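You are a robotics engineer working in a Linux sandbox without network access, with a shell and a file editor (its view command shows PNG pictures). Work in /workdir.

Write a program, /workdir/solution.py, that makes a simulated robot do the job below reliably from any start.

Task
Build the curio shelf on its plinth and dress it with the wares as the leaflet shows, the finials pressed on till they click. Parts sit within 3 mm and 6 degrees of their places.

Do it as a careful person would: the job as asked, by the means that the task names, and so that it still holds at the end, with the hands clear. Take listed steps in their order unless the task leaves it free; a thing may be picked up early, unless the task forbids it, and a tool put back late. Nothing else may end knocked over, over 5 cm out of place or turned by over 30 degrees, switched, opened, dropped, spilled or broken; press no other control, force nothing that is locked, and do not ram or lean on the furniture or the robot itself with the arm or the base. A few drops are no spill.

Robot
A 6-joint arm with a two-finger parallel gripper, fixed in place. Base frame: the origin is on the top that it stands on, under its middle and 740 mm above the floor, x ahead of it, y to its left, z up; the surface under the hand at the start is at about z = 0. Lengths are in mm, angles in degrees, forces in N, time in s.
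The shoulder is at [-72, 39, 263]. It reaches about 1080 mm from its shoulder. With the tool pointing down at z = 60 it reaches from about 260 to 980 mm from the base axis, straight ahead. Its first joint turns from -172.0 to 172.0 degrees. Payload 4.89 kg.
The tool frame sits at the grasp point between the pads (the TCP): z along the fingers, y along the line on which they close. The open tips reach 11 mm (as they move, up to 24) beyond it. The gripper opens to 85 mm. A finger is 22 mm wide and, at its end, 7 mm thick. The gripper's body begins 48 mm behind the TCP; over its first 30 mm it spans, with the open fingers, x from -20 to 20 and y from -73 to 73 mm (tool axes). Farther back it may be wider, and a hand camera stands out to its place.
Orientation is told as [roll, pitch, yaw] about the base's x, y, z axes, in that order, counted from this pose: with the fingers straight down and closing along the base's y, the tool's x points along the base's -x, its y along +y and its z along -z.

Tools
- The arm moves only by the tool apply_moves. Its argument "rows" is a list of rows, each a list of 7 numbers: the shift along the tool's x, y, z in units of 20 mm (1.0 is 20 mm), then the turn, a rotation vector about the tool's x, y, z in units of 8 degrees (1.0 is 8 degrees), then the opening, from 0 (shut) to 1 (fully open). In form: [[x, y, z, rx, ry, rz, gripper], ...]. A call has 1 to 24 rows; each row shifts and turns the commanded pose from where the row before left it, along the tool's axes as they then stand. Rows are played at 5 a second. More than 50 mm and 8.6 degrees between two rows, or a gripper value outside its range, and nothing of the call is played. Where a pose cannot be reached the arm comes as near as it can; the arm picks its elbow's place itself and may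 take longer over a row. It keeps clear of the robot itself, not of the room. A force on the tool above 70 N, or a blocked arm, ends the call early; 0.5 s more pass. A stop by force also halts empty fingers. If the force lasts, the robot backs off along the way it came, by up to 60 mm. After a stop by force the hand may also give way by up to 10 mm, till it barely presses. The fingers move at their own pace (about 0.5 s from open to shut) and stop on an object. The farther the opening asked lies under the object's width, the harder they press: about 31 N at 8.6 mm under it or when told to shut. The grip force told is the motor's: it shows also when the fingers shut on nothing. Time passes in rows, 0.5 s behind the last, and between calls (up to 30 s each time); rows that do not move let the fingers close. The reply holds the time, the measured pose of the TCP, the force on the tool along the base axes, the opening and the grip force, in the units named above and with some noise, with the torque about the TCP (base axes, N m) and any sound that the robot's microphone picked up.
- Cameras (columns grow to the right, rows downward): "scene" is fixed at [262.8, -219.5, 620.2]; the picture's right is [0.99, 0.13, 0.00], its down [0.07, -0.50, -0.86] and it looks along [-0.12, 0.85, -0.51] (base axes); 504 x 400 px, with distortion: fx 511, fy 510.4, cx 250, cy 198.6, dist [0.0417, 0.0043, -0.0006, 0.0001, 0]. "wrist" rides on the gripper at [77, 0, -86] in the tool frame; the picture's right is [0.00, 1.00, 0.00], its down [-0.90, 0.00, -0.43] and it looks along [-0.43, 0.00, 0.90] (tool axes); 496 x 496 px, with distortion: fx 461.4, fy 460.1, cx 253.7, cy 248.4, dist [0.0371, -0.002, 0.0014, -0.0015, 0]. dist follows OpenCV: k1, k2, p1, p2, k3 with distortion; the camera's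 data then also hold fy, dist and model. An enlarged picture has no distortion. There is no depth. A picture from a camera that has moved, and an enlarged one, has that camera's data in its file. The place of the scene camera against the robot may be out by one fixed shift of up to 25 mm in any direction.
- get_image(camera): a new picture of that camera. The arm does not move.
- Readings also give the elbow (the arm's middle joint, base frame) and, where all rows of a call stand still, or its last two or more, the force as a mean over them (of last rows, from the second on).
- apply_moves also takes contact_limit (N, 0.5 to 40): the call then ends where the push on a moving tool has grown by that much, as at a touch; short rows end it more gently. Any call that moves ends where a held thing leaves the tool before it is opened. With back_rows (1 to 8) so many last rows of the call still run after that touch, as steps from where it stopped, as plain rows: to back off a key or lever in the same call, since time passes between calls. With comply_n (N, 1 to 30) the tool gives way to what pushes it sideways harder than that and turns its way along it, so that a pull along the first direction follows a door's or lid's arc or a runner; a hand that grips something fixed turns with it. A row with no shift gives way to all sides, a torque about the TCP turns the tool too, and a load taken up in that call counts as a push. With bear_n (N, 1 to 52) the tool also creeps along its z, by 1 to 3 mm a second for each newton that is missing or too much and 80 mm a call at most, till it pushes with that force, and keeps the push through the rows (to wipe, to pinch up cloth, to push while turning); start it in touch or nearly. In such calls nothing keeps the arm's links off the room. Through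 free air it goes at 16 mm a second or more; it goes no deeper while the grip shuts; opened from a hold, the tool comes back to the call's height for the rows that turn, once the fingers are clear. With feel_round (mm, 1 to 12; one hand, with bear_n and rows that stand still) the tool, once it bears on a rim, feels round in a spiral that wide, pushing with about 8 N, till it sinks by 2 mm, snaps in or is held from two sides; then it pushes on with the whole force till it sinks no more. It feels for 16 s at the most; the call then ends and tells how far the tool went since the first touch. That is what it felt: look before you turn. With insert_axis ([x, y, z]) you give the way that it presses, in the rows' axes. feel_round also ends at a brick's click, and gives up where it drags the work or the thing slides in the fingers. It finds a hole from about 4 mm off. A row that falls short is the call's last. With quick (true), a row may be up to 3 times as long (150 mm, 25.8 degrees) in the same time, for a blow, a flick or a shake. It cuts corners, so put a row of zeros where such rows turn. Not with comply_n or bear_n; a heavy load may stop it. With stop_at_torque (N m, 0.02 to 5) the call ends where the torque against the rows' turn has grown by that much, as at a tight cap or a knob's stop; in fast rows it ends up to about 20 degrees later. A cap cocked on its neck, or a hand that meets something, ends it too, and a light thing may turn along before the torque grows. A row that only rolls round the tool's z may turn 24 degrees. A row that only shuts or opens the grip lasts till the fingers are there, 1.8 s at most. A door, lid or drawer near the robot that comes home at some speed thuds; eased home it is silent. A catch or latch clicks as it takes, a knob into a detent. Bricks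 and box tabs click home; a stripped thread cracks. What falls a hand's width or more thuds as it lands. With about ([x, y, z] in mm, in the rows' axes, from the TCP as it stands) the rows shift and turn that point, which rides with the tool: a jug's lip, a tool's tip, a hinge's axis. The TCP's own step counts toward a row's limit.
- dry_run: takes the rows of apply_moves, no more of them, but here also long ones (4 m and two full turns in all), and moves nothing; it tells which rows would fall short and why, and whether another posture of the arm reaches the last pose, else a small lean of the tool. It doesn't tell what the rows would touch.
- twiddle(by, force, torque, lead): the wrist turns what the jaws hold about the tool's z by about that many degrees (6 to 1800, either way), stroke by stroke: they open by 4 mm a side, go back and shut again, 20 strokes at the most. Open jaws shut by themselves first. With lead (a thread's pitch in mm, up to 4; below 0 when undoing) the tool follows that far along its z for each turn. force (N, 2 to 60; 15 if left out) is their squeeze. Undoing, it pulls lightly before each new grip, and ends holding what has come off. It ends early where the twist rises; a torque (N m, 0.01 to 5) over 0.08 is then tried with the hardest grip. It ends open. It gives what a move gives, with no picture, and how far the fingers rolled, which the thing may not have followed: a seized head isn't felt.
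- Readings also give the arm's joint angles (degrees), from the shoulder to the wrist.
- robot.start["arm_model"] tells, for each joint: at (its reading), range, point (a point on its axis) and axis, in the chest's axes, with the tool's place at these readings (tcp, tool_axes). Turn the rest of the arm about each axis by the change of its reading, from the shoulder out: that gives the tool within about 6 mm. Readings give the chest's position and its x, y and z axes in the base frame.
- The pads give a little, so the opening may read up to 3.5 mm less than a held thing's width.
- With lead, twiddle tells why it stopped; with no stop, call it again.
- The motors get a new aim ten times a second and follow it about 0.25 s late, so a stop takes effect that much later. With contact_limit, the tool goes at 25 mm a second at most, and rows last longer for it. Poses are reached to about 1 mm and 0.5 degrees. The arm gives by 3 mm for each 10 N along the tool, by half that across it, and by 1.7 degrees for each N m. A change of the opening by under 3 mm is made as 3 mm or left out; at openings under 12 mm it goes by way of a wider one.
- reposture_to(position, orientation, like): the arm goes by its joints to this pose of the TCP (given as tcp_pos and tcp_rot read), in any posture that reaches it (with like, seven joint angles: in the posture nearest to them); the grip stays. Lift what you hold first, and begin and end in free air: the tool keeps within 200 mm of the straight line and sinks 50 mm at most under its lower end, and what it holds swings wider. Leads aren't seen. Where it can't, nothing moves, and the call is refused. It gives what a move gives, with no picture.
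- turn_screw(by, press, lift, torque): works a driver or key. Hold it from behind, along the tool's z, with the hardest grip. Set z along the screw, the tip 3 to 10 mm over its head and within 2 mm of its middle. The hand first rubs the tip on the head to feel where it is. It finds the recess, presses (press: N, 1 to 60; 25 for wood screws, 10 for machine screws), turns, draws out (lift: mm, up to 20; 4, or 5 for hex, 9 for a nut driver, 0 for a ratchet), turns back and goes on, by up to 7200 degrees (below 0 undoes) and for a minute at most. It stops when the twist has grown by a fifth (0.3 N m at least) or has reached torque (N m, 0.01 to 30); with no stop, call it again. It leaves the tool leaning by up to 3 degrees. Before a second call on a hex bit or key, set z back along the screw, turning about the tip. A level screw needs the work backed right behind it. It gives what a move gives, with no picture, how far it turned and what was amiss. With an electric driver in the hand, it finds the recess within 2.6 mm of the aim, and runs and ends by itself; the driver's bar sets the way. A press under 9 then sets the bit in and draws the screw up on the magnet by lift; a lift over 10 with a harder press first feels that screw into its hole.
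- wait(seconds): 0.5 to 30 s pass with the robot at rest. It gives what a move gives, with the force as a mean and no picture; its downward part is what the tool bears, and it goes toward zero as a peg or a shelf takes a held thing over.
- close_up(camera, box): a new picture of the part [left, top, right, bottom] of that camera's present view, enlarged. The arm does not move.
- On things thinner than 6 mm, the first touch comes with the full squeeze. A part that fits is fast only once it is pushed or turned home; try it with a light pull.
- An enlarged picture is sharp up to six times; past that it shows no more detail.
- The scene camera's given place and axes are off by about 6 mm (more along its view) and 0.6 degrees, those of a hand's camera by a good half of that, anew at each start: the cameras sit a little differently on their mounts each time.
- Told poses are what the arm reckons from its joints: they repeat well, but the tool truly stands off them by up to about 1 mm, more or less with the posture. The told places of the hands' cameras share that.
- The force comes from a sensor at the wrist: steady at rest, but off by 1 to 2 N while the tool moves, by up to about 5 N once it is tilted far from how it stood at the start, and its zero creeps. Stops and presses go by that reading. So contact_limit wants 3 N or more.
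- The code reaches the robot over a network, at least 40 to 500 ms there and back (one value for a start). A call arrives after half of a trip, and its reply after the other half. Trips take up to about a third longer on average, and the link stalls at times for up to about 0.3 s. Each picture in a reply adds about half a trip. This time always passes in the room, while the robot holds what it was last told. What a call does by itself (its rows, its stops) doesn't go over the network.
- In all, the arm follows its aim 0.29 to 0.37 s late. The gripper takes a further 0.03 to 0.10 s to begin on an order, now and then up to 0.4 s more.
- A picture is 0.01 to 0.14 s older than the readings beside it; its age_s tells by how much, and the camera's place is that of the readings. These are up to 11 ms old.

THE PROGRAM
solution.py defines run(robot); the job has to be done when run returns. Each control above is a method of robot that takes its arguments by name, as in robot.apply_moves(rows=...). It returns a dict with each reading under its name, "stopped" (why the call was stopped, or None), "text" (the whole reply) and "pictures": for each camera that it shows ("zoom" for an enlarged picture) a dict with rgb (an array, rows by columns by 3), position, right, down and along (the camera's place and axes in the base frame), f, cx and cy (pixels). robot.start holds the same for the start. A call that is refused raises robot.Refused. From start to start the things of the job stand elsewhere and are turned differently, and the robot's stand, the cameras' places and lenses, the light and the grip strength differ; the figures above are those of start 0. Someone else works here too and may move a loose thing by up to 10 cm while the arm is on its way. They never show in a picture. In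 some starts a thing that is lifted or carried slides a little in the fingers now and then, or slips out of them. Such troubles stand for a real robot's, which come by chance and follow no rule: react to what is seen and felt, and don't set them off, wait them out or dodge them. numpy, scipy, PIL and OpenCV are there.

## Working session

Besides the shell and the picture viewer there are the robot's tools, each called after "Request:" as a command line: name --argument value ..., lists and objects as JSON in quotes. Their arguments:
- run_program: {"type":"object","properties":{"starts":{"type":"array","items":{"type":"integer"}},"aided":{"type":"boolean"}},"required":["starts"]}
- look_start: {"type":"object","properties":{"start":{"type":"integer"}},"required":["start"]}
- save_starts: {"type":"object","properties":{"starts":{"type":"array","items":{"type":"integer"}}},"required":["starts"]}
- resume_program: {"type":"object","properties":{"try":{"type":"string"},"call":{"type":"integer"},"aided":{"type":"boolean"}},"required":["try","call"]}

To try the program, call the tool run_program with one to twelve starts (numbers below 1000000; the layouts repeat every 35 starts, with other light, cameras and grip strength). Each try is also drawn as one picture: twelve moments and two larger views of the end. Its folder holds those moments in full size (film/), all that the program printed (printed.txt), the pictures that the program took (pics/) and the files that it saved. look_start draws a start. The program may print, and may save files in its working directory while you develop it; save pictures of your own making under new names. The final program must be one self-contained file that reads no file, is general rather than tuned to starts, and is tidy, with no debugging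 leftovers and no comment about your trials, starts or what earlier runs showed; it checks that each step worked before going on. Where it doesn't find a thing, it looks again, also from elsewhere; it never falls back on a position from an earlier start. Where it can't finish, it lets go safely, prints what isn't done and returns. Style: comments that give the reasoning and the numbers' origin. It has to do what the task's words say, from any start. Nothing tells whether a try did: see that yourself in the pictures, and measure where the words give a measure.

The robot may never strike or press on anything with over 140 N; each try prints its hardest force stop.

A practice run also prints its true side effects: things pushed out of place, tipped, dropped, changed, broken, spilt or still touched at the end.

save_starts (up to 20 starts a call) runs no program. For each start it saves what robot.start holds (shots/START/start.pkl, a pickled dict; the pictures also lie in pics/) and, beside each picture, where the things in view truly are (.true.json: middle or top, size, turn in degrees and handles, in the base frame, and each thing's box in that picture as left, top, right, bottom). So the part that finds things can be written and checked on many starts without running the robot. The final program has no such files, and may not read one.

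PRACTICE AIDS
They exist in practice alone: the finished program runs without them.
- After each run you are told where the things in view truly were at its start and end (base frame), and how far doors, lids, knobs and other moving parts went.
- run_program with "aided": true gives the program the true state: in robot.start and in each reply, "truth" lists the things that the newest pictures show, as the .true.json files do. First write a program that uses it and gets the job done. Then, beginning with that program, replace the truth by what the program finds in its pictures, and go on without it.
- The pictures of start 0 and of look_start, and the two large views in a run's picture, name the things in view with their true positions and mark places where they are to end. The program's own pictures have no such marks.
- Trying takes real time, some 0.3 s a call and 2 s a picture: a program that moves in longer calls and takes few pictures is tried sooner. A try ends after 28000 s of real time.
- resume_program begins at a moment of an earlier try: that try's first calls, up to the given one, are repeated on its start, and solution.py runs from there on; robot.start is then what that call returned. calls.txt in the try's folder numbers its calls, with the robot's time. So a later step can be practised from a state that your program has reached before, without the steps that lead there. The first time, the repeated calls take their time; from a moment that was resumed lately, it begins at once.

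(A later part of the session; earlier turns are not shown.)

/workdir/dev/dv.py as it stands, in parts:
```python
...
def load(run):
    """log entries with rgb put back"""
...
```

```bash
cd /workdir/dev; grep -a -B14 -A22 "no clear way" ../runs/059_start132/trace.txt | cut -c1-200; python3 - <<'E'
import pickle
L=pickle.load(open('/workdir/runs/059_start132/log.pkl','rb'))
for i in (308,309,310,311): print(L[i][0],L[i][2]['text'][:500])
E
sed -n 1,275p c_arm.py
```

```text
[299]  refit blue cup [ 0.65 -0.25  0.07 -0.01  0.01 -0.03] 0.91 0.9548372 331.89
[299] == white cup put_home [  88.4  -236.02    0.11] [ 268.43 -479.16   89.5 ] [ 21. 103. -30.] [24. 87.  6.]
[300] dry run fails
[301] dry run fails
[302] dry run fails
[303] dry run fails
[304] dry run fails
[305] dry run fails
[306] dry run fails
[307] dry run fails
[308] dry run fails
[309] dry run fails
[310] dry run fails
[311] dry run fails
[311] TROUBLE there is no clear way for the arm 
[315]  refit white cup [-0.02 -0.17  0.02 -0.    0.01 -0.  ] 0.55 0.9920974 322.53
[318]  refit blue cup [ 0.15 -0.23  0.06 -0.01 -0.    0.  ] 0.89 0.951923 336.06
[330] near white cup [  88.38 -236.18   14.14] 4
[330]   check plinth 0.94 0.83 1.0 386.70
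[330]   anyhow [  87.85 -235.73   13.4 ] [-0.01  0.02  1.  ] 0.76 0.99932516 1193.16 True
[330]   anyhow [  89.84 -237.63   15.45] [-0.28  0.01  0.96] 0.65 0.9992309 1186.20 True
[330]   anyhow [  87.71 -236.74   12.98] [-0.08  0.04  1.  ] 0.78 0.9979507 1229.94 True
[330]   anyhow [  90.19 -233.32   18.42] [-0.36  0.04  0.93] 0.64 0.9995754 1161.64 True
[330]   anyhow [  87.84 -235.72   13.4 ] [0.01 0.01 1.  ] 0.77 0.99890745 1193.30 True
[330]   anyhow [  90.68 -234.19   15.42] [ 0.08 -0.29  0.95] 0.62 0.99921894 1151.06 True
[330]   anyhow [  92.02 -237.21   19.29] [0.44 0.35 0.83] 0.57 0.99930567 1146.08 True
[330]   anyhow [  90.77 -236.29   29.94] [-0.27 -0.22 -0.94] 0.63 0.9999931 987.52 False
[330]   anyhow [  90.85 -235.19   23.39] [ 0.5   0.37 -0.78] 0.61 0.9999632 933.58 True
[330]   anyhow [  91.02 -235.25   23.3 ] [ 0.51 -0.32 -0.8 ] 0.59 1.0 935.29 True
[330]   anyhow [  87.86 -235.73   13.38] [-0.01 -0.01  1.  ] 0.77 0.99547344 1197.07 True
[330]   anyhow [  89.93 -232.25   15.73] [-0.02  0.01 -1.  ] 0.48 0.9797447 1025.05 True
[342] close white cup [  87.71 -236.74   12.98] 4
[342]   anyhow [  87.7  -236.38   13.84] [-0.01  0.02  1.  ] 0.75 0.99740005 1194.29 True
[342]   anyhow [  87.86 -236.1    14.2 ] [-0.01  0.01  1.  ] 0.75 0.99361295 1190.36 True
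[342]   anyhow [  90.42 -233.83   20.79] [0.3  0.28 0.91] 0.58 1.0 1151.19 True
[342]   anyhow [  91.33 -235.48   22.11] [0.43 0.25 0.87] 0.58 1.0 1149.60 True
[342]   anyhow [  89.9  -236.64   16.34] [-0.27 -0.    0.96] 0.65 0.99969584 1138.84 True
dry_run would fall short: row 10 (row 10: the arm would meet the robot's body; short by 5.0 mm and 0.0 degrees; no clear posture reaches the last pose from here; it does with the tool turned by [14.0, 25.0, 9.0] degrees about the base axes)
dry_run would fall short: row 10 (row 10: the arm would meet the robot's body; short by 5.0 mm and 0.0 degrees; no clear posture reaches the last pose from here; it does with the tool turned by [14.0, 25.0, 9.0] degrees about the base axes)
dry_run would fall short: row 10 (row 10: the arm would meet the robot's body; short by 5.0 mm and 0.0 degrees; no clear posture reaches the last pose from here; it does with the tool turned by [14.0, 25.0, 9.0] degrees about the base axes)
dry_run would fall short: row 10 (row 10: the arm would meet the robot's body; short by 5.0 mm and 0.0 degrees; no clear posture reaches the last pose from here; it does with the tool turned by [14.0, 25.0, 9.0] degrees about the base axes)
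# ------------------------------------------------------------------------------------------------
# The arm: reach, clearance, routes and moves
# ------------------------------------------------------------------------------------------------

# Link sizes as robot.start["arm_model"] gives them.
WAIST = np.array([60.0, 0, 263])        # on the first joint's axis, at the shoulder's height
UPPER_ARM, FOREARM, WRIST_LINK, SIDE_STEP, HAND = 425, 392, 100, 134, 242
FULL_STRETCH = 811                      # shoulder to the forearm's end with the elbow bent by 14
POST = np.array([-82, -142, 598])       # the top of a post on the robot's stand
STAND = Shape("dark", [block((-180, 180), (-200, 200), (0, 125))])     # with the 20 mm it keeps off
FULL_GAP = 85
NO_LOAD = np.zeros((0, 3))


def hand_pose(position, yaw, lean=0.0):
    """Fingers down, the camera facing along yaw. A lean below 0 tips the fingers that way too."""
    return pose(position) @ turn(Z, yaw) @ turn(Y, lean) @ pose(axes=np.diag([-1.0, 1, -1]))


def raised(T, height):
    return shift(0, 0, height) @ T


def arm_axes(waist, pitch):
    """Unit vectors: outward, to the arm's left, and along the short wrist link."""
    out = np.array([np.cos(waist), np.sin(waist), 0])
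    return out, np.array([-out[1], out[0], 0]), out * np.cos(pitch) - Z * np.sin(pitch)


def posture(T):
    """Waist angle, wrist's reach, TCP height, and the wrist's pitch, swing and roll (radians).

    Blending these gives moves that swing round the robot and never overwind the last joint.
    """
    x, z = T[:3, 0], T[:3, 2]
    wrist = T[:3, 3] - HAND * z - WAIST
    waist = np.arctan2(wrist[1], wrist[0]) - np.arcsin(min(1, SIDE_STEP / np.hypot(*wrist[:2])))
    out, left, _ = arm_axes(waist, 0)
    link = unit(cross(z, left))
    return np.array([waist, wrist @ out, T[2, 3], np.arctan2(-link[2], link @ out),
                     np.arccos(z @ left), np.arctan2(cross(x, link) @ z, -link @ x)])


def from_posture(u):
    """The pose for a posture, drawn in as far as the arm's length demands."""
    waist, reach, height, pitch, swing, roll = u
    out, left, link = arm_axes(waist, pitch)
    z = left * np.cos(swing) + cross(left, link) * np.sin(swing)
    x = -link * np.cos(roll) - cross(z, link) * np.sin(roll)
    rise = height - HAND * z[2] - WRIST_LINK * link[2] - WAIST[2]
    reach = min(reach, np.sqrt(max(FULL_STRETCH ** 2 - rise ** 2, 0)) + WRIST_LINK * link @ out)
    position = WAIST + reach * out + SIDE_STEP * left + HAND * z
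    return pose((*position[:2], height), np.column_stack([x, cross(z, x), z]))


def arm_at(T):
    """Rows of centre and radius that cover the arm up to the gripper, and the pose's slack.

    The slack tells how far, in mm or degrees, T lies within the nearest of the arm's limits.
    """
    waist, _, _, pitch, swing, roll = posture(T)
    out, left, link = arm_axes(waist, pitch)
    wrist = T[:3, 3] - HAND * T[:3, 2]
    end = wrist - WRIST_LINK * link - SIDE_STEP * left
    stretch = np.linalg.norm(end - WAIST)
    slack = min(stretch - 165, FULL_STRETCH + 1 - stretch, (end - WAIST) @ out - 60,
                168 - abs(np.degrees(roll)), 72 - abs(np.degrees(swing) - 90))
    if slack < -3:
        return None, slack
    lift = np.arctan2(end[2] - WAIST[2], (end - WAIST) @ out) + np.arccos(
        (stretch ** 2 + UPPER_ARM ** 2 - FOREARM ** 2) / (2 * stretch * UPPER_ARM))
    elbow = WAIST + UPPER_ARM * (out * np.cos(lift) + Z * np.sin(lift))
    upper_arm = np.linspace(WAIST, elbow, 8) + 138 * left
    forearm = np.linspace(elbow, end, 12) + 7 * left
    # The arm refuses to bring its forearm nearer to the post, or its hand nearer to the post or
    # to its own links, than dry runs tell here.
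    post = np.linspace(POST * (1, 1, 0), POST, 16)
    hand = carry(T, [(0, 0, 0), (0, 0, -HAND), (0, 0, -120), (80, 0, -100)])
    slack = min(slack, cdist(forearm, post).min() - 102, cdist(hand, post).min() - 105,
                cdist(hand, upper_arm).min() - 150, cdist(hand, forearm).min() - 85)
    corner = end + SIDE_STEP * left
    links = [(upper_arm[3:], 65), (forearm, 52),
             (np.linspace(end - 20 * left, corner, 5), 50),
             (np.linspace(corner - 25 * link, wrist, 4), 50),
             (np.linspace(wrist - 25 * T[:3, 2], wrist + 110 * T[:3, 2], 5), 47)]
    return np.vstack([np.column_stack([centres, np.full(len(centres), radius)])
                      for centres, radius in links]), slack


@functools.cache
def hand_skin(gap):
    """Points all over the gripper, in the tool frame; closest together on the fingertips."""
    rest = [block((-20, 20), (-38, 38), (-48, -80)), turned((38, -76), (38, -140)),
            block((60, 102), (-17, 17), (-77, -128)),       # the camera,
            block((30, 70), (-17, 17), (-100, -135)),       # its bracket
            block((-57, -35), (-17, 17), (-82, -135))]      # and the gripper's plug
    solids = finger_solids(gap) + rest
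    return np.vstack([surface_points(s, 4 if s[:, 2].max() > 0 else 9) for s in solids])


def box_distances(points, shape, T):
    """Points in the frame of a shape at pose T, and how far at least they are from it."""
    local = T[:3, :3].T @ (points.T - T[:3, 3:])
    return local.T, np.maximum(shape.low[:, None] - local, local - shape.high[:, None]).max(0)


def clearance(points, things, least=40.0):
    """The least distance of points (or spheres, with a radius added) to (shape, pose) pairs."""
    radii = points[:, 3] if points.shape[1] > 3 else np.zeros(len(points))
    for shape, T in things:
        local, distances = box_distances(points[:, :3], shape, T)
        near = distances < radii + least
        if near.any():
            least = min(least, (-shape.depth(local[near]) - radii[near]).min())
    return least


def hand_clearance(poses, gap, things, load=NO_LOAD):
    """The least room, up to 25 mm, for arm, hand and a load's points; -inf if out of reach."""
    spheres, slacks = zip(*map(arm_at, poses))
    if min(slacks) < -2.5:
        return -np.inf
    # The room runs out steadily past a limit, so that an arm that has strayed there finds back.
    # The arm's outline is known less well than the hand's, so it keeps 8 mm more.
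    least = clearance(np.vstack(spheres) + (0, 0, 0, 8), things, 25 + 10 * min(0, *slacks))
    skin, poses = np.vstack([hand_skin(round(gap)), load]), np.array(poses)
    # Only what comes near a ball round the skin needs the test point by point.
    for piece in (skin[skin[:, 2] > -45], skin[skin[:, 2] <= -45]):
        middle = (piece.min(0) + piece.max(0)) / 2
        radius, middles = cdist([middle], piece).max(), (poses @ (*middle, 1))[:, :3]
        for thing in things:
            near = poses[box_distances(middles, *thing)[1] < radius + least]
            if len(near):
                least = clearance(np.vstack([carry(T, piece) for T in near]), [thing], least)
    return least


def line(A, B, step, turn_step=7.0):
    """Poses from A (left out) straight to B, at most step mm and turn_step degrees apart."""
    change = difference(A, B)
    count = int(max(np.linalg.norm(change[:3]) / step, np.linalg.norm(change[3:]) / turn_step)) + 1
    return [nudged(A, change * (i + 1) / count) for i in range(count)]


def sweep(A, B, step):
    """Like line, but blending the postures."""
    a, b = posture(A), posture(B)
    count = 1
    while True:
        poses = [from_posture(u) for u in np.linspace(a, b, count + 1)]
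        changes = np.array([difference(P, Q) for P, Q in zip(poses, poses[1:])])
        excess = max(np.linalg.norm(changes[:, :3], axis=1).max() / step,
                     np.linalg.norm(changes[:, 3:], axis=1).max() / 8.2)
        if excess <= 1:
            return poses[1:]
        count = int(count * excess) + 1


def ways_up(T):
    """Ways to rise from T, for each mm of height: plumb, along the fingers, outward and inward."""
    out = unit((T[:3, 3] - WAIST) * (1, 1, 0))
    return Z, -T[:3, 2] / max(-T[2, 2], 0.5), Z + 0.6 * out, Z - 0.6 * out


def routes(start, goal, room, room_aloft):
    """Yields the upper corners of clear ways up from start, across and down, plainest first.

    room tells the least room along a list of poses. Each way is as low as leaves 18 mm across.
    """
    ends = start, goal

    @functools.cache
    def top(end, *rise):
        return from_posture(posture(shift(*rise) @ ends[end]))

    @functools.cache
    def leads_up(end, *rise):
        return room(line(ends[end], top(end, *rise), 12)) > min(room([ends[end]]), 7) - 1

    @functools.cache
    def leads_across(a, b):
        return room_aloft(sweep(top(*a), top(*b), 14)) > 18

    for choice in sorted(itertools.product(range(4), repeat=2), key=sum):
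        for height in min(start[2, 3], goal[2, 3]) + np.arange(0, 450, 25):
            a, b = ((end, *max(0, height - T[2, 3]) * ways_up(T)[choice[end]])
                    for end, T in enumerate(ends))
            if leads_across(a, a) and leads_across(b, b):
                if not (leads_up(*a) and leads_up(*b)):
                    break
                if leads_across(a, b):
                    yield top(*a), top(*b)
                    break


class Arm:
    """Moves the hand and takes pictures. aim is the commanded pose, tool the measured one."""

    def __init__(self, robot):
        self.robot, self.optics = robot, Optics()
        self.opening, self.offset, self.clicks = FULL_GAP, np.zeros(3), 0
        self.note(robot.start)
        # The TCP readings and the hand camera's told place differ by a small fixed shift.
        self.offset = self.look().tool[:3, 3] - self.tool[:3, 3]
        self.note(robot.start)
        self.aim = self.tool

    def note(self, reply):
        roll, pitch, yaw = reply["tcp_rot"]
        self.tool = (pose(reply["tcp_pos"] + self.offset) @ turn(Z, yaw) @ turn(Y, pitch)
                     @ turn(X, roll) @ hand_pose((0, 0, 0), 0))
        self.gap, self.text = reply["finger_gap"], reply["text"]
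        self.force = np.array(reply.get("mean force", reply["ft_force"]))
        self.clicks += "snap" in str(reply.get("heard"))

    def rows(self, poses):
        changes = [difference(A, B) for A, B in zip([self.aim] + poses, poses)]
        return [[*map(float, c / (20, 20, 20, 8, 8, 8)), float(self.opening / FULL_GAP)]
                for c in changes]

    def reaches(self, poses):
        """Whether the arm can go straight from one of these poses to the next, by a dry run."""
        try:
            return "fall short" not in self.robot.dry_run(rows=self.rows(poses))["text"]
        except self.robot.Refused:      # too long to be tried at once; the move itself will tell
            return True

    def play(self, poses, **options):
        """Goes through the poses, a row each. Returns why it stopped short, or None."""
        for first in range(0, len(poses), 24):
            chunk = poses[first:first + 24]
            try:
                reply = self.robot.apply_moves(rows=self.rows(chunk), **options)
            except self.robot.Refused as refusal:
                return str(refusal)
            self.note(reply)
            stop = reply["stopped"] or ("out of reach" if "out of reach" in self.text else None)
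            self.aim = self.tool if stop else chunk[-1]
            if stop:
                return stop
        # Rows are relative, so small errors in the aim would add up. In free air the hand rests
        # within 0.7 mm of the true aim: move the reckoning halfway there.
        if np.linalg.norm(self.force) < 3:
            self.aim = nudged(self.aim, 0.5 * difference(self.aim, self.tool))
        return None

    def set_fingers(self, opening):
        self.opening = float(np.clip(opening, 0, FULL_GAP))
        return self.play([self.aim] * 3)

    def look(self, shape=None, T=None):
        """A hand camera picture; enlarged round a shape at pose T, if that is small in it."""
        reply = None
        if shape is not None:
            local = carry(inverse(self.tool @ MOUNT) @ T, shape.corners)
            pixels = local[:, :2] / np.maximum(local[:, 2:], 20) * FOCAL + PICTURE / 2
            low, high = np.clip([pixels.min(0), pixels.max(0)], 0, PICTURE)
            # Keep 15 mm of the surroundings in the picture; past 4 times there is no more to gain.
            margin = 15 * FOCAL / max(local[:, 2].mean(), 20)
            half = max((high - low).max() / 2 + margin, PICTURE / 8)
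            if half < 0.42 * PICTURE:
                x, y = np.clip((low + high) / 2, half, PICTURE - half)
                box = [int(v) for v in (x - half, y - half, x + half, y + half)]
                reply = self.robot.close_up(camera="wrist", box=box)["pictures"]["zoom"]
        if reply is None:
            reply = self.robot.get_image(camera="wrist")["pictures"]["wrist"]
        return View(reply, self.gap, self.optics)


def look_pose(point, yaw, distance, lean=0.0):
    """The hand's pose that has point in the middle of the picture, at that distance."""
    T = hand_pose((0, 0, 0), yaw, lean)
    return pose(point - carry(T @ MOUNT, distance * Z)) @ T
```

Request:
run_program --starts '[149,150,151,152,153,154,155,156,157,158,159,160]' --aided true

```text
start 149: the program ran to its end; ended at 1610 s after 826 calls; force stops 0; side effects: none; picture: runs/060_start149/film.png
truly, at the start (base frame, mm): shelf plinth middle [270.0, -604.0, 11.0], turned -100.0 degrees; medium upright middle [393.0, -309.0, 48.0], turned -95.0 degrees; medium upright middle [388.0, -373.0, 48.0], turned -95.0 degrees; tallest upright middle [399.0, -245.0, 73.0], turned -95.0 degrees; short upright middle [385.0, -405.0, 38.0], turned -95.0 degrees; tall upright middle [396.0, -277.0, 63.0], turned -95.0 degrees; short upright middle [391.0, -341.0, 38.0], turned -95.0 degrees; long shelf board middle [498.0, -898.0, 5.0], turned -8.0 degrees; short shelf board middle [316.0, -951.0, 5.0], turned -166.0 degrees; top shelf board middle [407.0, -682.0, 9.0], turned -89.0 degrees; show cup middle [70.0, -482.0, 14.0], turned -6.0 degrees; show cup middle [142.0, -278.0, 14.0], turned 19.0 degrees; show cup middle [223.0, -372.0, 14.0], turned -118.0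 degrees; bud vase middle [243.0, -227.0, 40.0], turned 28.0 degrees; show teapot middle [126.0, -714.0, 25.0], turned -15.0 degrees; show teapot lid middle [207.0, -823.0, 14.0], turned -118.0 degrees
truly, at the end (base frame, mm): shelf plinth middle [270.0, -604.0, 11.0], turned -100.0 degrees; medium upright middle [291.0, -486.0, 52.0], turned 80.0 degrees; medium upright middle [270.0, -604.0, 52.0], turned -100.0 degrees; tallest upright middle [249.0, -722.0, 77.0], turned -100.0 degrees; short upright middle [261.0, -655.0, 162.0], turned -100.0 degrees; tall upright middle [285.0, -513.0, 137.0], turned -100.0 degrees; short upright middle [266.0, -627.0, 112.0], turned -100.0 degrees; long shelf board middle [278.0, -557.0, 87.0], turned -100.0 degrees; short shelf board middle [257.0, -676.0, 137.0], turned -100.0 degrees; top shelf board middle [273.0, -584.0, 191.0], turned -100.0 degrees; show cup middle [280.0, -545.0, 33.0], turned 15.0 degrees; show cup middle [278.0, -561.0, 103.0], turned -20.0 degrees; show cup middle [255.0, -690.0, 153.0], turned 44.0 degrees; bud vase middle [260.0, -665.0, 59.0], turned 168.0 degrees; show teapot middle [275.0, -578.0, 214.0], turned -101.0 degrees; show teapot lid middle [273.0, -585.0, 243.0], turned -146.0 degrees
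Trying again: the teapot isn't where it was.
The shelf is built and dressed.
calls 827 real 1586 cpu 219

start 150: the program ran to its end; ended at 1277 s after 764 calls; force stops 0; side effects: none; picture: runs/060_start150/film.png
truly, at the start (base frame, mm): shelf plinth middle [322.0, 490.0, 11.0], turned 101.0 degrees; medium upright middle [-66.0, 476.0, 48.0], turned 27.0 degrees; medium upright middle [-10.0, 505.0, 48.0], turned 27.0 degrees; tallest upright middle [-123.0, 446.0, 73.0], turned 27.0 degrees; short upright middle [19.0, 520.0, 38.0], turned 27.0 degrees; tall upright middle [-95.0, 461.0, 63.0], turned 27.0 degrees; short upright middle [-38.0, 490.0, 38.0], turned 27.0 degrees; long shelf board middle [355.0, 851.0, 5.0], turned 40.0 degrees; short shelf board middle [238.0, 872.0, 5.0], turned 43.0 degrees; top shelf board middle [97.0, 678.0, 9.0], turned 40.0 degrees; show cup middle [148.0, 582.0, 14.0], turned -131.0 degrees; show cup middle [107.0, 432.0, 14.0], turned -51.0 degrees; show cup middle [51.0, 378.0, 14.0], turned -97.0 degrees; bud vase middle [120.0, 319.0, 40.0], turned -169.0 degrees; show teapot middle [553.0, 707.0, 25.0], turned -149.0 degrees; show teapot lid middle [459.0, 664.0, 14.0], turned 40.0 degrees
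truly, at the end (base frame, mm): shelf plinth middle [322.0, 490.0, 11.0], turned 101.0 degrees; medium upright middle [346.0, 372.0, 52.0], turned -79.0 degrees; medium upright middle [322.0, 491.0, 52.0], turned 101.0 degrees; tallest upright middle [299.0, 608.0, 77.0], turned 102.0 degrees; short upright middle [313.0, 541.0, 162.0], turned 101.0 degrees; tall upright middle [341.0, 400.0, 137.0], turned 101.0 degrees; short upright middle [318.0, 514.0, 112.0], turned 102.0 degrees; long shelf board middle [332.0, 443.0, 87.0], turned 101.0 degrees; short shelf board middle [308.0, 562.0, 137.0], turned 102.0 degrees; top shelf board middle [327.0, 470.0, 191.0], turned 101.0 degrees; show cup middle [334.0, 432.0, 33.0], turned -131.0 degrees; show cup middle [331.0, 447.0, 103.0], turned 169.0 degrees; show cup middle [306.0, 576.0, 153.0], turned 126.0 degrees; bud vase middle [310.0, 552.0, 59.0], turned -153.0 degrees; show teapot middle [328.0, 465.0, 214.0], turned 101.0 degrees; show teapot lid middle [327.0, 471.0, 243.0], turned 42.0 degrees
The shelf is built and dressed.
calls 765 real 1429 cpu 188

start 151: the program ran to its end; ended at 1525 s after 826 calls; force stops 0; side effects: none; picture: runs/060_start151/film.png
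truly, at the start (base frame, mm): shelf plinth middle [260.0, -580.0, 11.0], turned -90.0 degrees; medium upright middle [384.0, -337.0, 48.0], turned -82.0 degrees; medium upright middle [394.0, -400.0, 48.0], turned -82.0 degrees; tallest upright middle [375.0, -274.0, 73.0], turned -82.0 degrees; short upright middle [398.0, -432.0, 38.0], turned -82.0 degrees; tall upright middle [380.0, -305.0, 63.0], turned -82.0 degrees; short upright middle [389.0, -369.0, 38.0], turned -82.0 degrees; long shelf board middle [389.0, -835.0, 5.0], turned -87.0 degrees; short shelf board middle [521.0, -873.0, 5.0], turned 66.0 degrees; top shelf board middle [389.0, -603.0, 9.0], turned -91.0 degrees; show cup middle [72.0, -599.0, 14.0], turned 141.0 degrees; show cup middle [495.0, -275.0, 14.0], turned 103.0 degrees; show cup middle [140.0, -516.0, 14.0], turned -121.0 degrees; bud vase middle [276.0, -344.0, 40.0], turned -14.0 degrees; show teapot middle [64.0, -811.0, 25.0], turned 10.0 degrees; show teapot lid middle [201.0, -901.0, 14.0], turned -65.0 degrees
truly, at the end (base frame, mm): shelf plinth middle [260.0, -580.0, 11.0], turned -90.0 degrees; medium upright middle [260.0, -460.0, 52.0], turned 90.0 degrees; medium upright middle [260.0, -580.0, 52.0], turned -90.0 degrees; tallest upright middle [260.0, -700.0, 77.0], turned -90.0 degrees; short upright middle [260.0, -632.0, 162.0], turned -90.0 degrees; tall upright middle [260.0, -488.0, 137.0], turned -90.0 degrees; short upright middle [260.0, -604.0, 112.0], turned -90.0 degrees; long shelf board middle [260.0, -532.0, 87.0], turned -90.0 degrees; short shelf board middle [260.0, -653.0, 137.0], turned -90.0 degrees; top shelf board middle [260.0, -560.0, 191.0], turned -90.0 degrees; show cup middle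 [260.0, -536.0, 103.0], turned -129.0 degrees; show cup middle [259.0, -668.0, 153.0], turned 172.0 degrees; bud vase middle [260.0, -642.0, 59.0], turned -25.0 degrees; show teapot middle [260.0, -553.0, 214.0], turned -90.0 degrees; show teapot lid middle [260.0, -561.0, 243.0], turned -63.0 degrees; brass finial middle [260.0, -470.0, 204.0], turned -91.0 degrees
The shelf is built and dressed.
calls 827 real 1637 cpu 287

start 152: the program ran to its end; ended at 2727 s after 1727 calls; force stops 0; side effects: none; picture: runs/060_start152/film.png
truly, at the start (base frame, mm): shelf plinth middle [254.0, -613.0, 11.0], turned -96.0 degrees; medium upright middle [404.0, -309.0, 48.0], turned -78.0 degrees; medium upright middle [417.0, -371.0, 48.0], turned -78.0 degrees; tallest upright middle [391.0, -246.0, 73.0], turned -78.0 degrees; short upright middle [424.0, -403.0, 38.0], turned -78.0 degrees; tall upright middle [398.0, -277.0, 63.0], turned -78.0 degrees; short upright middle [411.0, -340.0, 38.0], turned -78.0 degrees; short shelf board middle [511.0, -863.0, 5.0], turned 7.0 degrees; top shelf board middle [379.0, -593.0, 9.0], turned -102.0 degrees; show cup middle [191.0, -411.0, 14.0], turned -99.0 degrees; bud vase middle [239.0, -330.0, 40.0], turned 2.0 degrees; show teapot middle [99.0, -679.0, 25.0], turned -32.0 degrees; show teapot lid middle [69.0, -774.0, 14.0], turned -27.0 degrees; brass finial middle [462.0, -532.0, 8.0], turned 90.0 degrees; upright holder middle [407.0, -324.0, 9.0], turned -78.0 degrees; curio shelf leaflet middle [585.0, -555.0, 135.0], turned -89.0 degrees
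truly, at the end (base frame, mm): shelf plinth middle [254.0, -613.0, 11.0], turned -96.0 degrees; medium upright middle [266.0, -494.0, 52.0], turned 84.0 degrees; medium upright middle [254.0, -613.0, 52.0], turned -96.0 degrees; tallest upright middle [242.0, -733.0, 77.0], turned -96.0 degrees; short upright middle [249.0, -666.0, 162.0], turned -96.0 degrees; tall upright middle [263.0, -522.0, 137.0], turned -96.0 degrees; short upright middle [251.0, -637.0, 112.0], turned -96.0 degrees; long shelf board middle [259.0, -566.0, 87.0], turned -96.0 degrees; short shelf board middle [247.0, -686.0, 137.0], turned -96.0 degrees; top shelf board middle [256.0, -594.0, 191.0], turned -96.0 degrees; show cup middle [260.0, -555.0, 33.0], turned -24.0 degrees; show cup middle [258.0, -570.0, 103.0], turned 56.0 degrees; show teapot middle [237.0, -337.0, 24.0], turned -90.0 degrees; show teapot lid middle [69.0, -774.0, 14.0], turned -27.0 degrees; brass finial middle [264.0, -505.0, 204.0], turned 9.0 degrees; brass finial middle [247.0, -684.0, 204.0], turned 149.0 degrees
Trying again: the teapot slipped out of the fingers.
Trying again: the teapot doesn't go into its place.
Trying again: the teapot doesn't go into its place.
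Trying again: the teapot doesn't go into its place.
Trying again: the teapot doesn't go into its place.
Trying again: the teapot doesn't go into its place.
Trying again: the teapot doesn't go into its place.
Trying again: the teapot isn't where it was.
Trying again: the teapot doesn't go into its place.
Trying again: the teapot doesn't go into its place.
Stopping: the teapot couldn't be put in its place.
Not in place: teapot, lid.
calls 1728 real 2379 cpu 315

start 153: the program ran to its end; ended at 1256 s after 746 calls; force stops 0; side effects: none; picture: runs/060_start153/film.png
truly, at the start (base frame, mm): shelf plinth middle [110.0, -573.0, 11.0], turned -88.0 degrees; medium upright middle [389.0, -359.0, 48.0], turned -117.0 degrees; medium upright middle [360.0, -416.0, 48.0], turned -117.0 degrees; tallest upright middle [418.0, -302.0, 73.0], turned -117.0 degrees; short upright middle [346.0, -444.0, 38.0], turned -117.0 degrees; tall upright middle [403.0, -330.0, 63.0], turned -117.0 degrees; short upright middle [375.0, -387.0, 38.0], turned -117.0 degrees; long shelf board middle [370.0, -875.0, 5.0], turned -90.0 degrees; short shelf board middle [450.0, -850.0, 5.0], turned -90.0 degrees; top shelf board middle [358.0, -682.0, 9.0], turned 148.0 degrees; show cup middle [234.0, -424.0, 14.0], turned -136.0 degrees; show cup middle [153.0, -338.0, 14.0], turned 117.0 degrees; show cup middle [251.0, -325.0, 14.0], turned -128.0 degrees; bud vase middle [223.0, -542.0, 40.0], turned -64.0 degrees; show teapot middle [138.0, -824.0, 25.0], turned 49.0 degrees; show teapot lid middle [291.0, -824.0, 14.0], turned 112.0 degrees
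truly, at the end (base frame, mm): shelf plinth middle [110.0, -573.0, 11.0], turned -88.0 degrees; medium upright middle [105.0, -453.0, 52.0], turned 92.0 degrees; medium upright middle [110.0, -573.0, 52.0], turned -87.0 degrees; tallest upright middle [115.0, -692.0, 77.0], turned -87.0 degrees; short upright middle [112.0, -624.0, 162.0], turned -87.0 degrees; tall upright middle [106.0, -481.0, 137.0], turned -87.0 degrees; short upright middle [111.0, -596.0, 112.0], turned -87.0 degrees; long shelf board middle [108.0, -525.0, 87.0], turned -87.0 degrees; short shelf board middle [113.0, -645.0, 137.0], turned -87.0 degrees; top shelf board middle [110.0, -553.0, 191.0], turned 93.0 degrees; show cup middle [108.0, -529.0, 103.0], turned -49.0 degrees; show cup middle [114.0, -660.0, 153.0], turned 63.0 degrees; bud vase middle [112.0, -635.0, 59.0], turned -70.0 degrees; show teapot middle [109.0, -546.0, 214.0], turned -88.0 degrees; show teapot lid middle [109.0, -552.0, 243.0], turned 98.0 degrees; brass finial middle [114.0, -643.0, 204.0], turned -21.0 degrees
Trying again: the right finial isn't where it was.
The shelf is built and dressed.
calls 747 real 1442 cpu 212

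start 154: the program ran to its end; ended at 1257 s after 732 calls; force stops 0; side effects: none; picture: runs/060_start154/film.png
truly, at the start (base frame, mm): shelf plinth middle [140.0, -652.0, 11.0], turned 8.0 degrees; medium upright middle [325.0, -280.0, 48.0], turned -86.0 degrees; medium upright middle [330.0, -344.0, 48.0], turned -86.0 degrees; tallest upright middle [321.0, -216.0, 73.0], turned -86.0 degrees; short upright middle [332.0, -376.0, 38.0], turned -86.0 degrees; tall upright middle [323.0, -248.0, 63.0], turned -86.0 degrees; short upright middle [328.0, -312.0, 38.0], turned -86.0 degrees; long shelf board middle [354.0, -765.0, 5.0], turned -87.0 degrees; short shelf board middle [463.0, -865.0, 5.0], turned 111.0 degrees; top shelf board middle [405.0, -542.0, 9.0], turned -90.0 degrees; show cup middle [146.0, -534.0, 14.0], turned -90.0 degrees; show cup middle [21.0, -409.0, 14.0], turned 66.0 degrees; show cup middle [266.0, -505.0, 14.0], turned 171.0 degrees; bud vase middle [196.0, -307.0, 40.0], turned -118.0 degrees; show teapot middle [251.0, -761.0, 25.0], turned 179.0 degrees; show teapot lid middle [99.0, -830.0, 14.0], turned -146.0 degrees
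truly, at the end (base frame, mm): shelf plinth middle [140.0, -652.0, 11.0], turned 8.0 degrees; medium upright middle [21.0, -669.0, 52.0], turned 8.0 degrees; medium upright middle [140.0, -652.0, 52.0], turned -172.0 degrees; tallest upright middle [258.0, -635.0, 77.0], turned -172.0 degrees; short upright middle [191.0, -646.0, 162.0], turned -172.0 degrees; tall upright middle [49.0, -666.0, 137.0], turned -172.0 degrees; short upright middle [163.0, -650.0, 112.0], turned -172.0 degrees; long shelf board middle [92.0, -659.0, 87.0], turned 8.0 degrees; short shelf board middle [212.0, -642.0, 137.0], turned 8.0 degrees; top shelf board middle [120.0, -656.0, 191.0], turned -172.0 degrees; show cup middle [80.0, -661.0, 33.0], turned -142.0 degrees; show cup middle [96.0, -660.0, 103.0], turned 70.0 degrees; show cup middle [226.0, -641.0, 153.0], turned 62.0 degrees; bud vase middle [202.0, -644.0, 59.0], turned -29.0 degrees; show teapot middle [114.0, -656.0, 214.0], turned 8.0 degrees; show teapot lid middle [120.0, -656.0, 243.0], turned -160.0 degrees
Trying again: there is no clear way for the arm.
Trying again: there is no clear way for the arm.
The shelf is built and dressed.
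calls 733 real 1516 cpu 216

start 155: the program ran to its end; ended at 1346 s after 812 calls; force stops 0; side effects: none; picture: runs/060_start155/film.png
truly, at the start (base frame, mm): shelf plinth middle [528.0, -139.0, 11.0], turned -50.0 degrees; medium upright middle [368.0, 99.0, 48.0], turned -27.0 degrees; medium upright middle [425.0, 70.0, 48.0], turned -27.0 degrees; tallest upright middle [311.0, 129.0, 73.0], turned -27.0 degrees; short upright middle [453.0, 55.0, 38.0], turned -27.0 degrees; tall upright middle [339.0, 114.0, 63.0], turned -27.0 degrees; short upright middle [396.0, 85.0, 38.0], turned -27.0 degrees; long shelf board middle [770.0, -304.0, 5.0], turned -61.0 degrees; short shelf board middle [850.0, -169.0, 5.0], turned 30.0 degrees; top shelf board middle [620.0, -76.0, 9.0], turned -40.0 degrees; show cup middle [330.0, -158.0, 14.0], turned 15.0 degrees; show cup middle [342.0, -11.0, 14.0], turned 132.0 degrees; show cup middle [492.0, -240.0, 14.0], turned -45.0 degrees; bud vase middle [404.0, -237.0, 40.0], turned -141.0 degrees; show teapot middle [582.0, -375.0, 25.0], turned -120.0 degrees; show teapot lid middle [727.0, -473.0, 14.0], turned -111.0 degrees
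truly, at the end (base frame, mm): shelf plinth middle [528.0, -139.0, 11.0], turned -50.0 degrees; tallest upright middle [604.0, -231.0, 77.0], turned -50.0 degrees; short upright middle [560.0, -178.0, 162.0], turned -50.0 degrees; tall upright middle [469.0, -68.0, 137.0], turned -51.0 degrees; short shelf board middle [574.0, -194.0, 137.0], turned -50.0 degrees; top shelf board middle [514.0, -123.0, 191.0], turned -50.0 degrees; show cup middle [584.0, -206.0, 153.0], turned -114.0 degrees; bud vase middle [567.0, -186.0, 59.0], turned -129.0 degrees; show teapot middle [511.0, -118.0, 214.0], turned -51.0 degrees; show teapot lid middle [515.0, -123.0, 243.0], turned -113.0 degrees; brass finial middle [572.0, -192.0, 204.0], turned -140.0 degrees; curio shelf leaflet middle [705.0, 92.0, 135.0], turned -49.0 degrees
Trying again: the left finial isn't where it was.
Trying again: the left finial slipped out of the fingers.
The shelf is built and dressed.
calls 813 real 1624 cpu 281

start 156: the program ran to its end; ended at 1760 s after 976 calls; force stops 0; side effects: none; picture: runs/060_start156/film.png
truly, at the start (base frame, mm): shelf plinth middle [260.0, -530.0, 11.0], turned -90.0 degrees; medium upright middle [389.0, -238.0, 48.0], turned -98.0 degrees; medium upright middle [379.0, -301.0, 48.0], turned -98.0 degrees; tallest upright middle [398.0, -174.0, 73.0], turned -98.0 degrees; short upright middle [375.0, -332.0, 38.0], turned -98.0 degrees; tall upright middle [393.0, -206.0, 63.0], turned -98.0 degrees; short upright middle [384.0, -269.0, 38.0], turned -98.0 degrees; long shelf board middle [370.0, -775.0, 5.0], turned -90.0 degrees; short shelf board middle [558.0, -777.0, 5.0], turned -171.0 degrees; top shelf board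 middle [387.0, -551.0, 9.0], turned -93.0 degrees; show cup middle [131.0, -324.0, 14.0], turned 14.0 degrees; show cup middle [278.0, -225.0, 14.0], turned 19.0 degrees; show cup middle [136.0, -465.0, 14.0], turned 78.0 degrees; bud vase middle [235.0, -297.0, 40.0], turned 94.0 degrees; show teapot middle [216.0, -909.0, 25.0], turned -167.0 degrees; show teapot lid middle [287.0, -820.0, 14.0], turned 177.0 degrees
truly, at the end (base frame, mm): shelf plinth middle [260.0, -530.0, 11.0], turned -90.0 degrees; medium upright middle [260.0, -410.0, 52.0], turned 90.0 degrees; medium upright middle [260.0, -530.0, 52.0], turned -90.0 degrees; tallest upright middle [260.0, -650.0, 77.0], turned -90.0 degrees; short upright middle [261.0, -582.0, 162.0], turned -90.0 degrees; tall upright middle [259.0, -438.0, 137.0], turned -90.0 degrees; short upright middle [260.0, -554.0, 112.0], turned -90.0 degrees; long shelf board middle [260.0, -482.0, 87.0], turned -90.0 degrees; short shelf board middle [260.0, -603.0, 137.0], turned -90.0 degrees; top shelf board middle [260.0, -510.0, 191.0], turned -89.0 degrees; show cup middle [260.0, -486.0, 103.0], turned 171.0 degrees; show cup middle [260.0, -618.0, 153.0], turned 86.0 degrees; bud vase middle [260.0, -593.0, 59.0], turned 102.0 degrees; show teapot middle [260.0, -503.0, 214.0], turned -89.0 degrees; show teapot lid middle [260.0, -510.0, 243.0], turned -175.0 degrees; brass finial middle [261.0, -600.0, 204.0], turned -95.0 degrees
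Trying again: the tallest upright slipped out of the fingers.
Trying again: the red cup isn't where it was.
Trying again: the long board slipped out of the fingers.
Trying again: the left finial slipped out of the fingers.
The shelf is built and dressed.
calls 977 real 2029 cpu 521

start 157: the program ran to its end; ended at 1266 s after 777 calls; force stops 0; side effects: none; picture: runs/060_start157/film.png
truly, at the start (base frame, mm): shelf plinth middle [264.0, -589.0, 11.0], turned -92.0 degrees; medium upright middle [404.0, -343.0, 48.0], turned -80.0 degrees; medium upright middle [415.0, -406.0, 48.0], turned -80.0 degrees; tallest upright middle [393.0, -280.0, 73.0], turned -80.0 degrees; short upright middle [421.0, -437.0, 38.0], turned -80.0 degrees; tall upright middle [398.0, -312.0, 63.0], turned -80.0 degrees; short upright middle [410.0, -375.0, 38.0], turned -80.0 degrees; long shelf board middle [333.0, -881.0, 5.0], turned -92.0 degrees; short shelf board middle [438.0, -806.0, 5.0], turned -88.0 degrees; top shelf board middle [426.0, -600.0, 9.0], turned -84.0 degrees; show cup middle [153.0, -246.0, 14.0], turned -31.0 degrees; show cup middle [136.0, -455.0, 14.0], turned 82.0 degrees; show cup middle [273.0, -308.0, 14.0], turned 53.0 degrees; bud vase middle [15.0, -417.0, 40.0], turned 158.0 degrees; show teapot middle [114.0, -595.0, 25.0], turned 123.0 degrees; show teapot lid middle [135.0, -808.0, 14.0], turned 128.0 degrees
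truly, at the end (base frame, mm): shelf plinth middle [264.0, -589.0, 11.0], turned -92.0 degrees; medium upright middle [268.0, -469.0, 52.0], turned 88.0 degrees; medium upright middle [264.0, -589.0, 52.0], turned -92.0 degrees; tallest upright middle [260.0, -709.0, 77.0], turned -92.0 degrees; short upright middle [263.0, -641.0, 162.0], turned -92.0 degrees; tall upright middle [267.0, -497.0, 137.0], turned -92.0 degrees; short upright middle [264.0, -613.0, 112.0], turned -92.0 degrees; long shelf board middle [266.0, -541.0, 87.0], turned -92.0 degrees; short shelf board middle [262.0, -662.0, 137.0], turned -92.0 degrees; top shelf board middle [265.0, -569.0, 191.0], turned -92.0 degrees; show cup middle [266.0, -529.0, 33.0], turned 135.0 degrees; show cup middle [266.0, -546.0, 103.0], turned -107.0 degrees; show cup middle [261.0, -677.0, 153.0], turned -152.0 degrees; bud vase middle [262.0, -652.0, 59.0], turned -154.0 degrees; show teapot middle [265.0, -562.0, 214.0], turned -92.0 degrees; show teapot lid middle [266.0, -569.0, 243.0], turned 145.0 degrees
Trying again: the vase isn't where it was.
The shelf is built and dressed.
calls 778 real 1514 cpu 234

start 158: the program ran to its end; ended at 1775 s after 1050 calls; force stops 0; side effects: none; picture: runs/060_start158/film.png
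truly, at the start (base frame, mm): shelf plinth middle [146.0, -458.0, 11.0], turned -1.0 degrees; medium upright middle [409.0, -295.0, 48.0], turned -74.0 degrees; medium upright middle [426.0, -357.0, 48.0], turned -74.0 degrees; tallest upright middle [391.0, -234.0, 73.0], turned -74.0 degrees; short upright middle [435.0, -388.0, 38.0], turned -74.0 degrees; tall upright middle [400.0, -265.0, 63.0], turned -74.0 degrees; short upright middle [417.0, -326.0, 38.0], turned -74.0 degrees; long shelf board middle [257.0, -826.0, 5.0], turned 97.0 degrees; short shelf board middle [376.0, -809.0, 5.0], turned -125.0 degrees; top shelf board middle [368.0, -563.0, 9.0], turned -90.0 degrees; show cup middle [279.0, -235.0, 14.0], turned -142.0 degrees; show cup middle [141.0, -267.0, 14.0], turned 105.0 degrees; show cup middle [126.0, -350.0, 14.0], turned -107.0 degrees; bud vase middle [291.0, -322.0, 40.0], turned 111.0 degrees; show teapot middle [81.0, -753.0, 25.0], turned -22.0 degrees; show teapot lid middle [372.0, -924.0, 14.0], turned -173.0 degrees
truly, at the end (base frame, mm): shelf plinth middle [146.0, -458.0, 11.0], turned -1.0 degrees; medium upright middle [26.0, -455.0, 52.0], turned 179.0 degrees; medium upright middle [146.0, -458.0, 52.0], turned 179.0 degrees; tallest upright middle [266.0, -460.0, 77.0], turned -1.0 degrees; short upright middle [197.0, -459.0, 162.0], turned -2.0 degrees; tall upright middle [54.0, -455.0, 137.0], turned 179.0 degrees; short upright middle [169.0, -458.0, 112.0], turned 179.0 degrees; long shelf board middle [98.0, -457.0, 87.0], turned -1.0 degrees; short shelf board middle [218.0, -459.0, 137.0], turned -1.0 degrees; top shelf board middle [125.0, -457.0, 191.0], turned 178.0 degrees; show cup middle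 [101.0, -457.0, 103.0], turned -177.0 degrees; show cup middle [233.0, -458.0, 153.0], turned -170.0 degrees; bud vase middle [208.0, -459.0, 59.0], turned 150.0 degrees; show teapot middle [119.0, -456.0, 214.0], turned -2.0 degrees; show teapot lid middle [125.0, -458.0, 243.0], turned 169.0 degrees; brass finial middle [35.0, -454.0, 204.0], turned 64.0 degrees
Trying again: the shelf isn't where it was.
Trying again: the shelf isn't where it was.
Trying again: the lower short upright isn't where it was.
Trying again: the top board slipped out of the fingers.
Trying again: the right finial slipped out of the fingers.
The shelf is built and dressed.
calls 1051 real 1742 cpu 289

start 159: the program ran to its end; ended at 1224 s after 764 calls; force stops 0; side effects: none; picture: runs/060_start159/film.png
truly, at the start (base frame, mm): shelf plinth middle [191.0, 588.0, 11.0], turned 46.0 degrees; medium upright middle [-76.0, 472.0, 48.0], turned 44.0 degrees; medium upright middle [-30.0, 516.0, 48.0], turned 44.0 degrees; tallest upright middle [-123.0, 428.0, 73.0], turned 44.0 degrees; short upright middle [-7.0, 538.0, 38.0], turned 44.0 degrees; tall upright middle [-99.0, 450.0, 63.0], turned 44.0 degrees; short upright middle [-53.0, 494.0, 38.0], turned 44.0 degrees; long shelf board middle [364.0, 874.0, 5.0], turned 40.0 degrees; short shelf board middle [296.0, 973.0, 5.0], turned 136.0 degrees; top shelf board middle [114.0, 669.0, 9.0], turned 38.0 degrees; show cup middle [165.0, 290.0, 14.0], turned 70.0 degrees; show cup middle [373.0, 440.0, 14.0], turned -12.0 degrees; show cup middle [26.0, 426.0, 14.0], turned 35.0 degrees; bud vase middle [-32.0, 358.0, 40.0], turned 7.0 degrees; show teapot middle [385.0, 711.0, 25.0], turned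 -20.0 degrees; show teapot lid middle [332.0, 608.0, 14.0], turned 26.0 degrees
truly, at the end (base frame, mm): shelf plinth middle [191.0, 588.0, 11.0], turned 46.0 degrees; medium upright middle [108.0, 501.0, 52.0], turned -135.0 degrees; medium upright middle [192.0, 587.0, 52.0], turned 46.0 degrees; tallest upright middle [274.0, 674.0, 77.0], turned 46.0 degrees; short upright middle [228.0, 625.0, 162.0], turned 47.0 degrees; tall upright middle [127.0, 522.0, 137.0], turned 46.0 degrees; short upright middle [209.0, 604.0, 112.0], turned 46.0 degrees; long shelf board middle [158.0, 553.0, 87.0], turned 45.0 degrees; short shelf board middle [242.0, 640.0, 137.0], turned 47.0 degrees; top shelf board middle [177.0, 573.0, 191.0], turned 46.0 degrees; show cup middle [148.0, 544.0, 33.0], turned 120.0 degrees; show cup middle [160.0, 557.0, 103.0], turned 155.0 degrees; show cup middle [253.0, 652.0, 153.0], turned 24.0 degrees; bud vase middle [235.0, 633.0, 59.0], turned -24.0 degrees; show teapot middle [173.0, 569.0, 214.0], turned 45.0 degrees; show teapot lid middle [178.0, 573.0, 243.0], turned -14.0 degrees
The shelf is built and dressed.
calls 765 real 1414 cpu 193

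start 160: the program ran to its end; ended at 1523 s after 857 calls; force stops 0; side effects: none; picture: runs/060_start160/film.png
truly, at the start (base frame, mm): shelf plinth middle [256.0, 624.0, 11.0], turned 36.0 degrees; medium upright middle [-27.0, 510.0, 48.0], turned 46.0 degrees; medium upright middle [17.0, 556.0, 48.0], turned 46.0 degrees; tallest upright middle [-72.0, 464.0, 73.0], turned 46.0 degrees; short upright middle [39.0, 579.0, 38.0], turned 46.0 degrees; tall upright middle [-49.0, 487.0, 63.0], turned 46.0 degrees; short upright middle [-5.0, 533.0, 38.0], turned 46.0 degrees; long shelf board middle [322.0, 845.0, 5.0], turned 45.0 degrees; short shelf board middle [247.0, 884.0, 5.0], turned 45.0 degrees; top shelf board middle [153.0, 687.0, 9.0], turned 41.0 degrees; show cup middle [283.0, 481.0, 14.0], turned 171.0 degrees; show cup middle [-101.0, 555.0, 14.0], turned 78.0 degrees; show cup middle [225.0, 409.0, 14.0], turned -43.0 degrees; bud vase middle [79.0, 473.0, 40.0], turned -180.0 degrees; show teapot middle [436.0, 837.0, 25.0], turned -138.0 degrees; show teapot lid middle [372.0, 587.0, 14.0], turned 67.0 degrees
truly, at the end (base frame, mm): shelf plinth middle [256.0, 624.0, 11.0], turned 36.0 degrees; medium upright middle [159.0, 554.0, 52.0], turned -144.0 degrees; medium upright middle [256.0, 624.0, 52.0], turned 36.0 degrees; tallest upright middle [353.0, 694.0, 77.0], turned 36.0 degrees; short upright middle [298.0, 654.0, 162.0], turned 36.0 degrees; tall upright middle [181.0, 570.0, 137.0], turned 36.0 degrees; short upright middle [275.0, 638.0, 112.0], turned 36.0 degrees; long shelf board middle [217.0, 596.0, 87.0], turned 36.0 degrees; short shelf board middle [315.0, 666.0, 137.0],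 turned 36.0 degrees; top shelf board middle [239.0, 612.0, 191.0], turned 35.0 degrees; show cup middle [207.0, 589.0, 33.0], turned -165.0 degrees; show cup middle [220.0, 598.0, 103.0], turned 174.0 degrees; show cup middle [327.0, 675.0, 153.0], turned -44.0 degrees; bud vase middle [306.0, 661.0, 59.0], turned 172.0 degrees; show teapot middle [234.0, 609.0, 214.0], turned 36.0 degrees; show teapot lid middle [371.0, 587.0, 14.0], turned 67.0 degrees
Trying again: the right finial slipped out of the fingers.
Trying again: the fingers didn't close on the lid as they should.
Trying again: the fingers didn't close on the lid as they should.
Trying again: the fingers didn't close on the lid as they should.
Trying again: the fingers didn't close on the lid as they should.
Trying again: the fingers didn't close on the lid as they should.
Trying again: the fingers didn't close on the lid as they should.
Trying again: the fingers didn't close on the lid as they should.
Trying again: the fingers didn't close on the lid as they should.
Trying again: the fingers didn't close on the lid as they should.
Trying again: the fingers didn't close on the lid as they should.
Stopping: the lid couldn't be put in its place.
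Not in place: lid.
calls 858 real 1643 cpu 257
```

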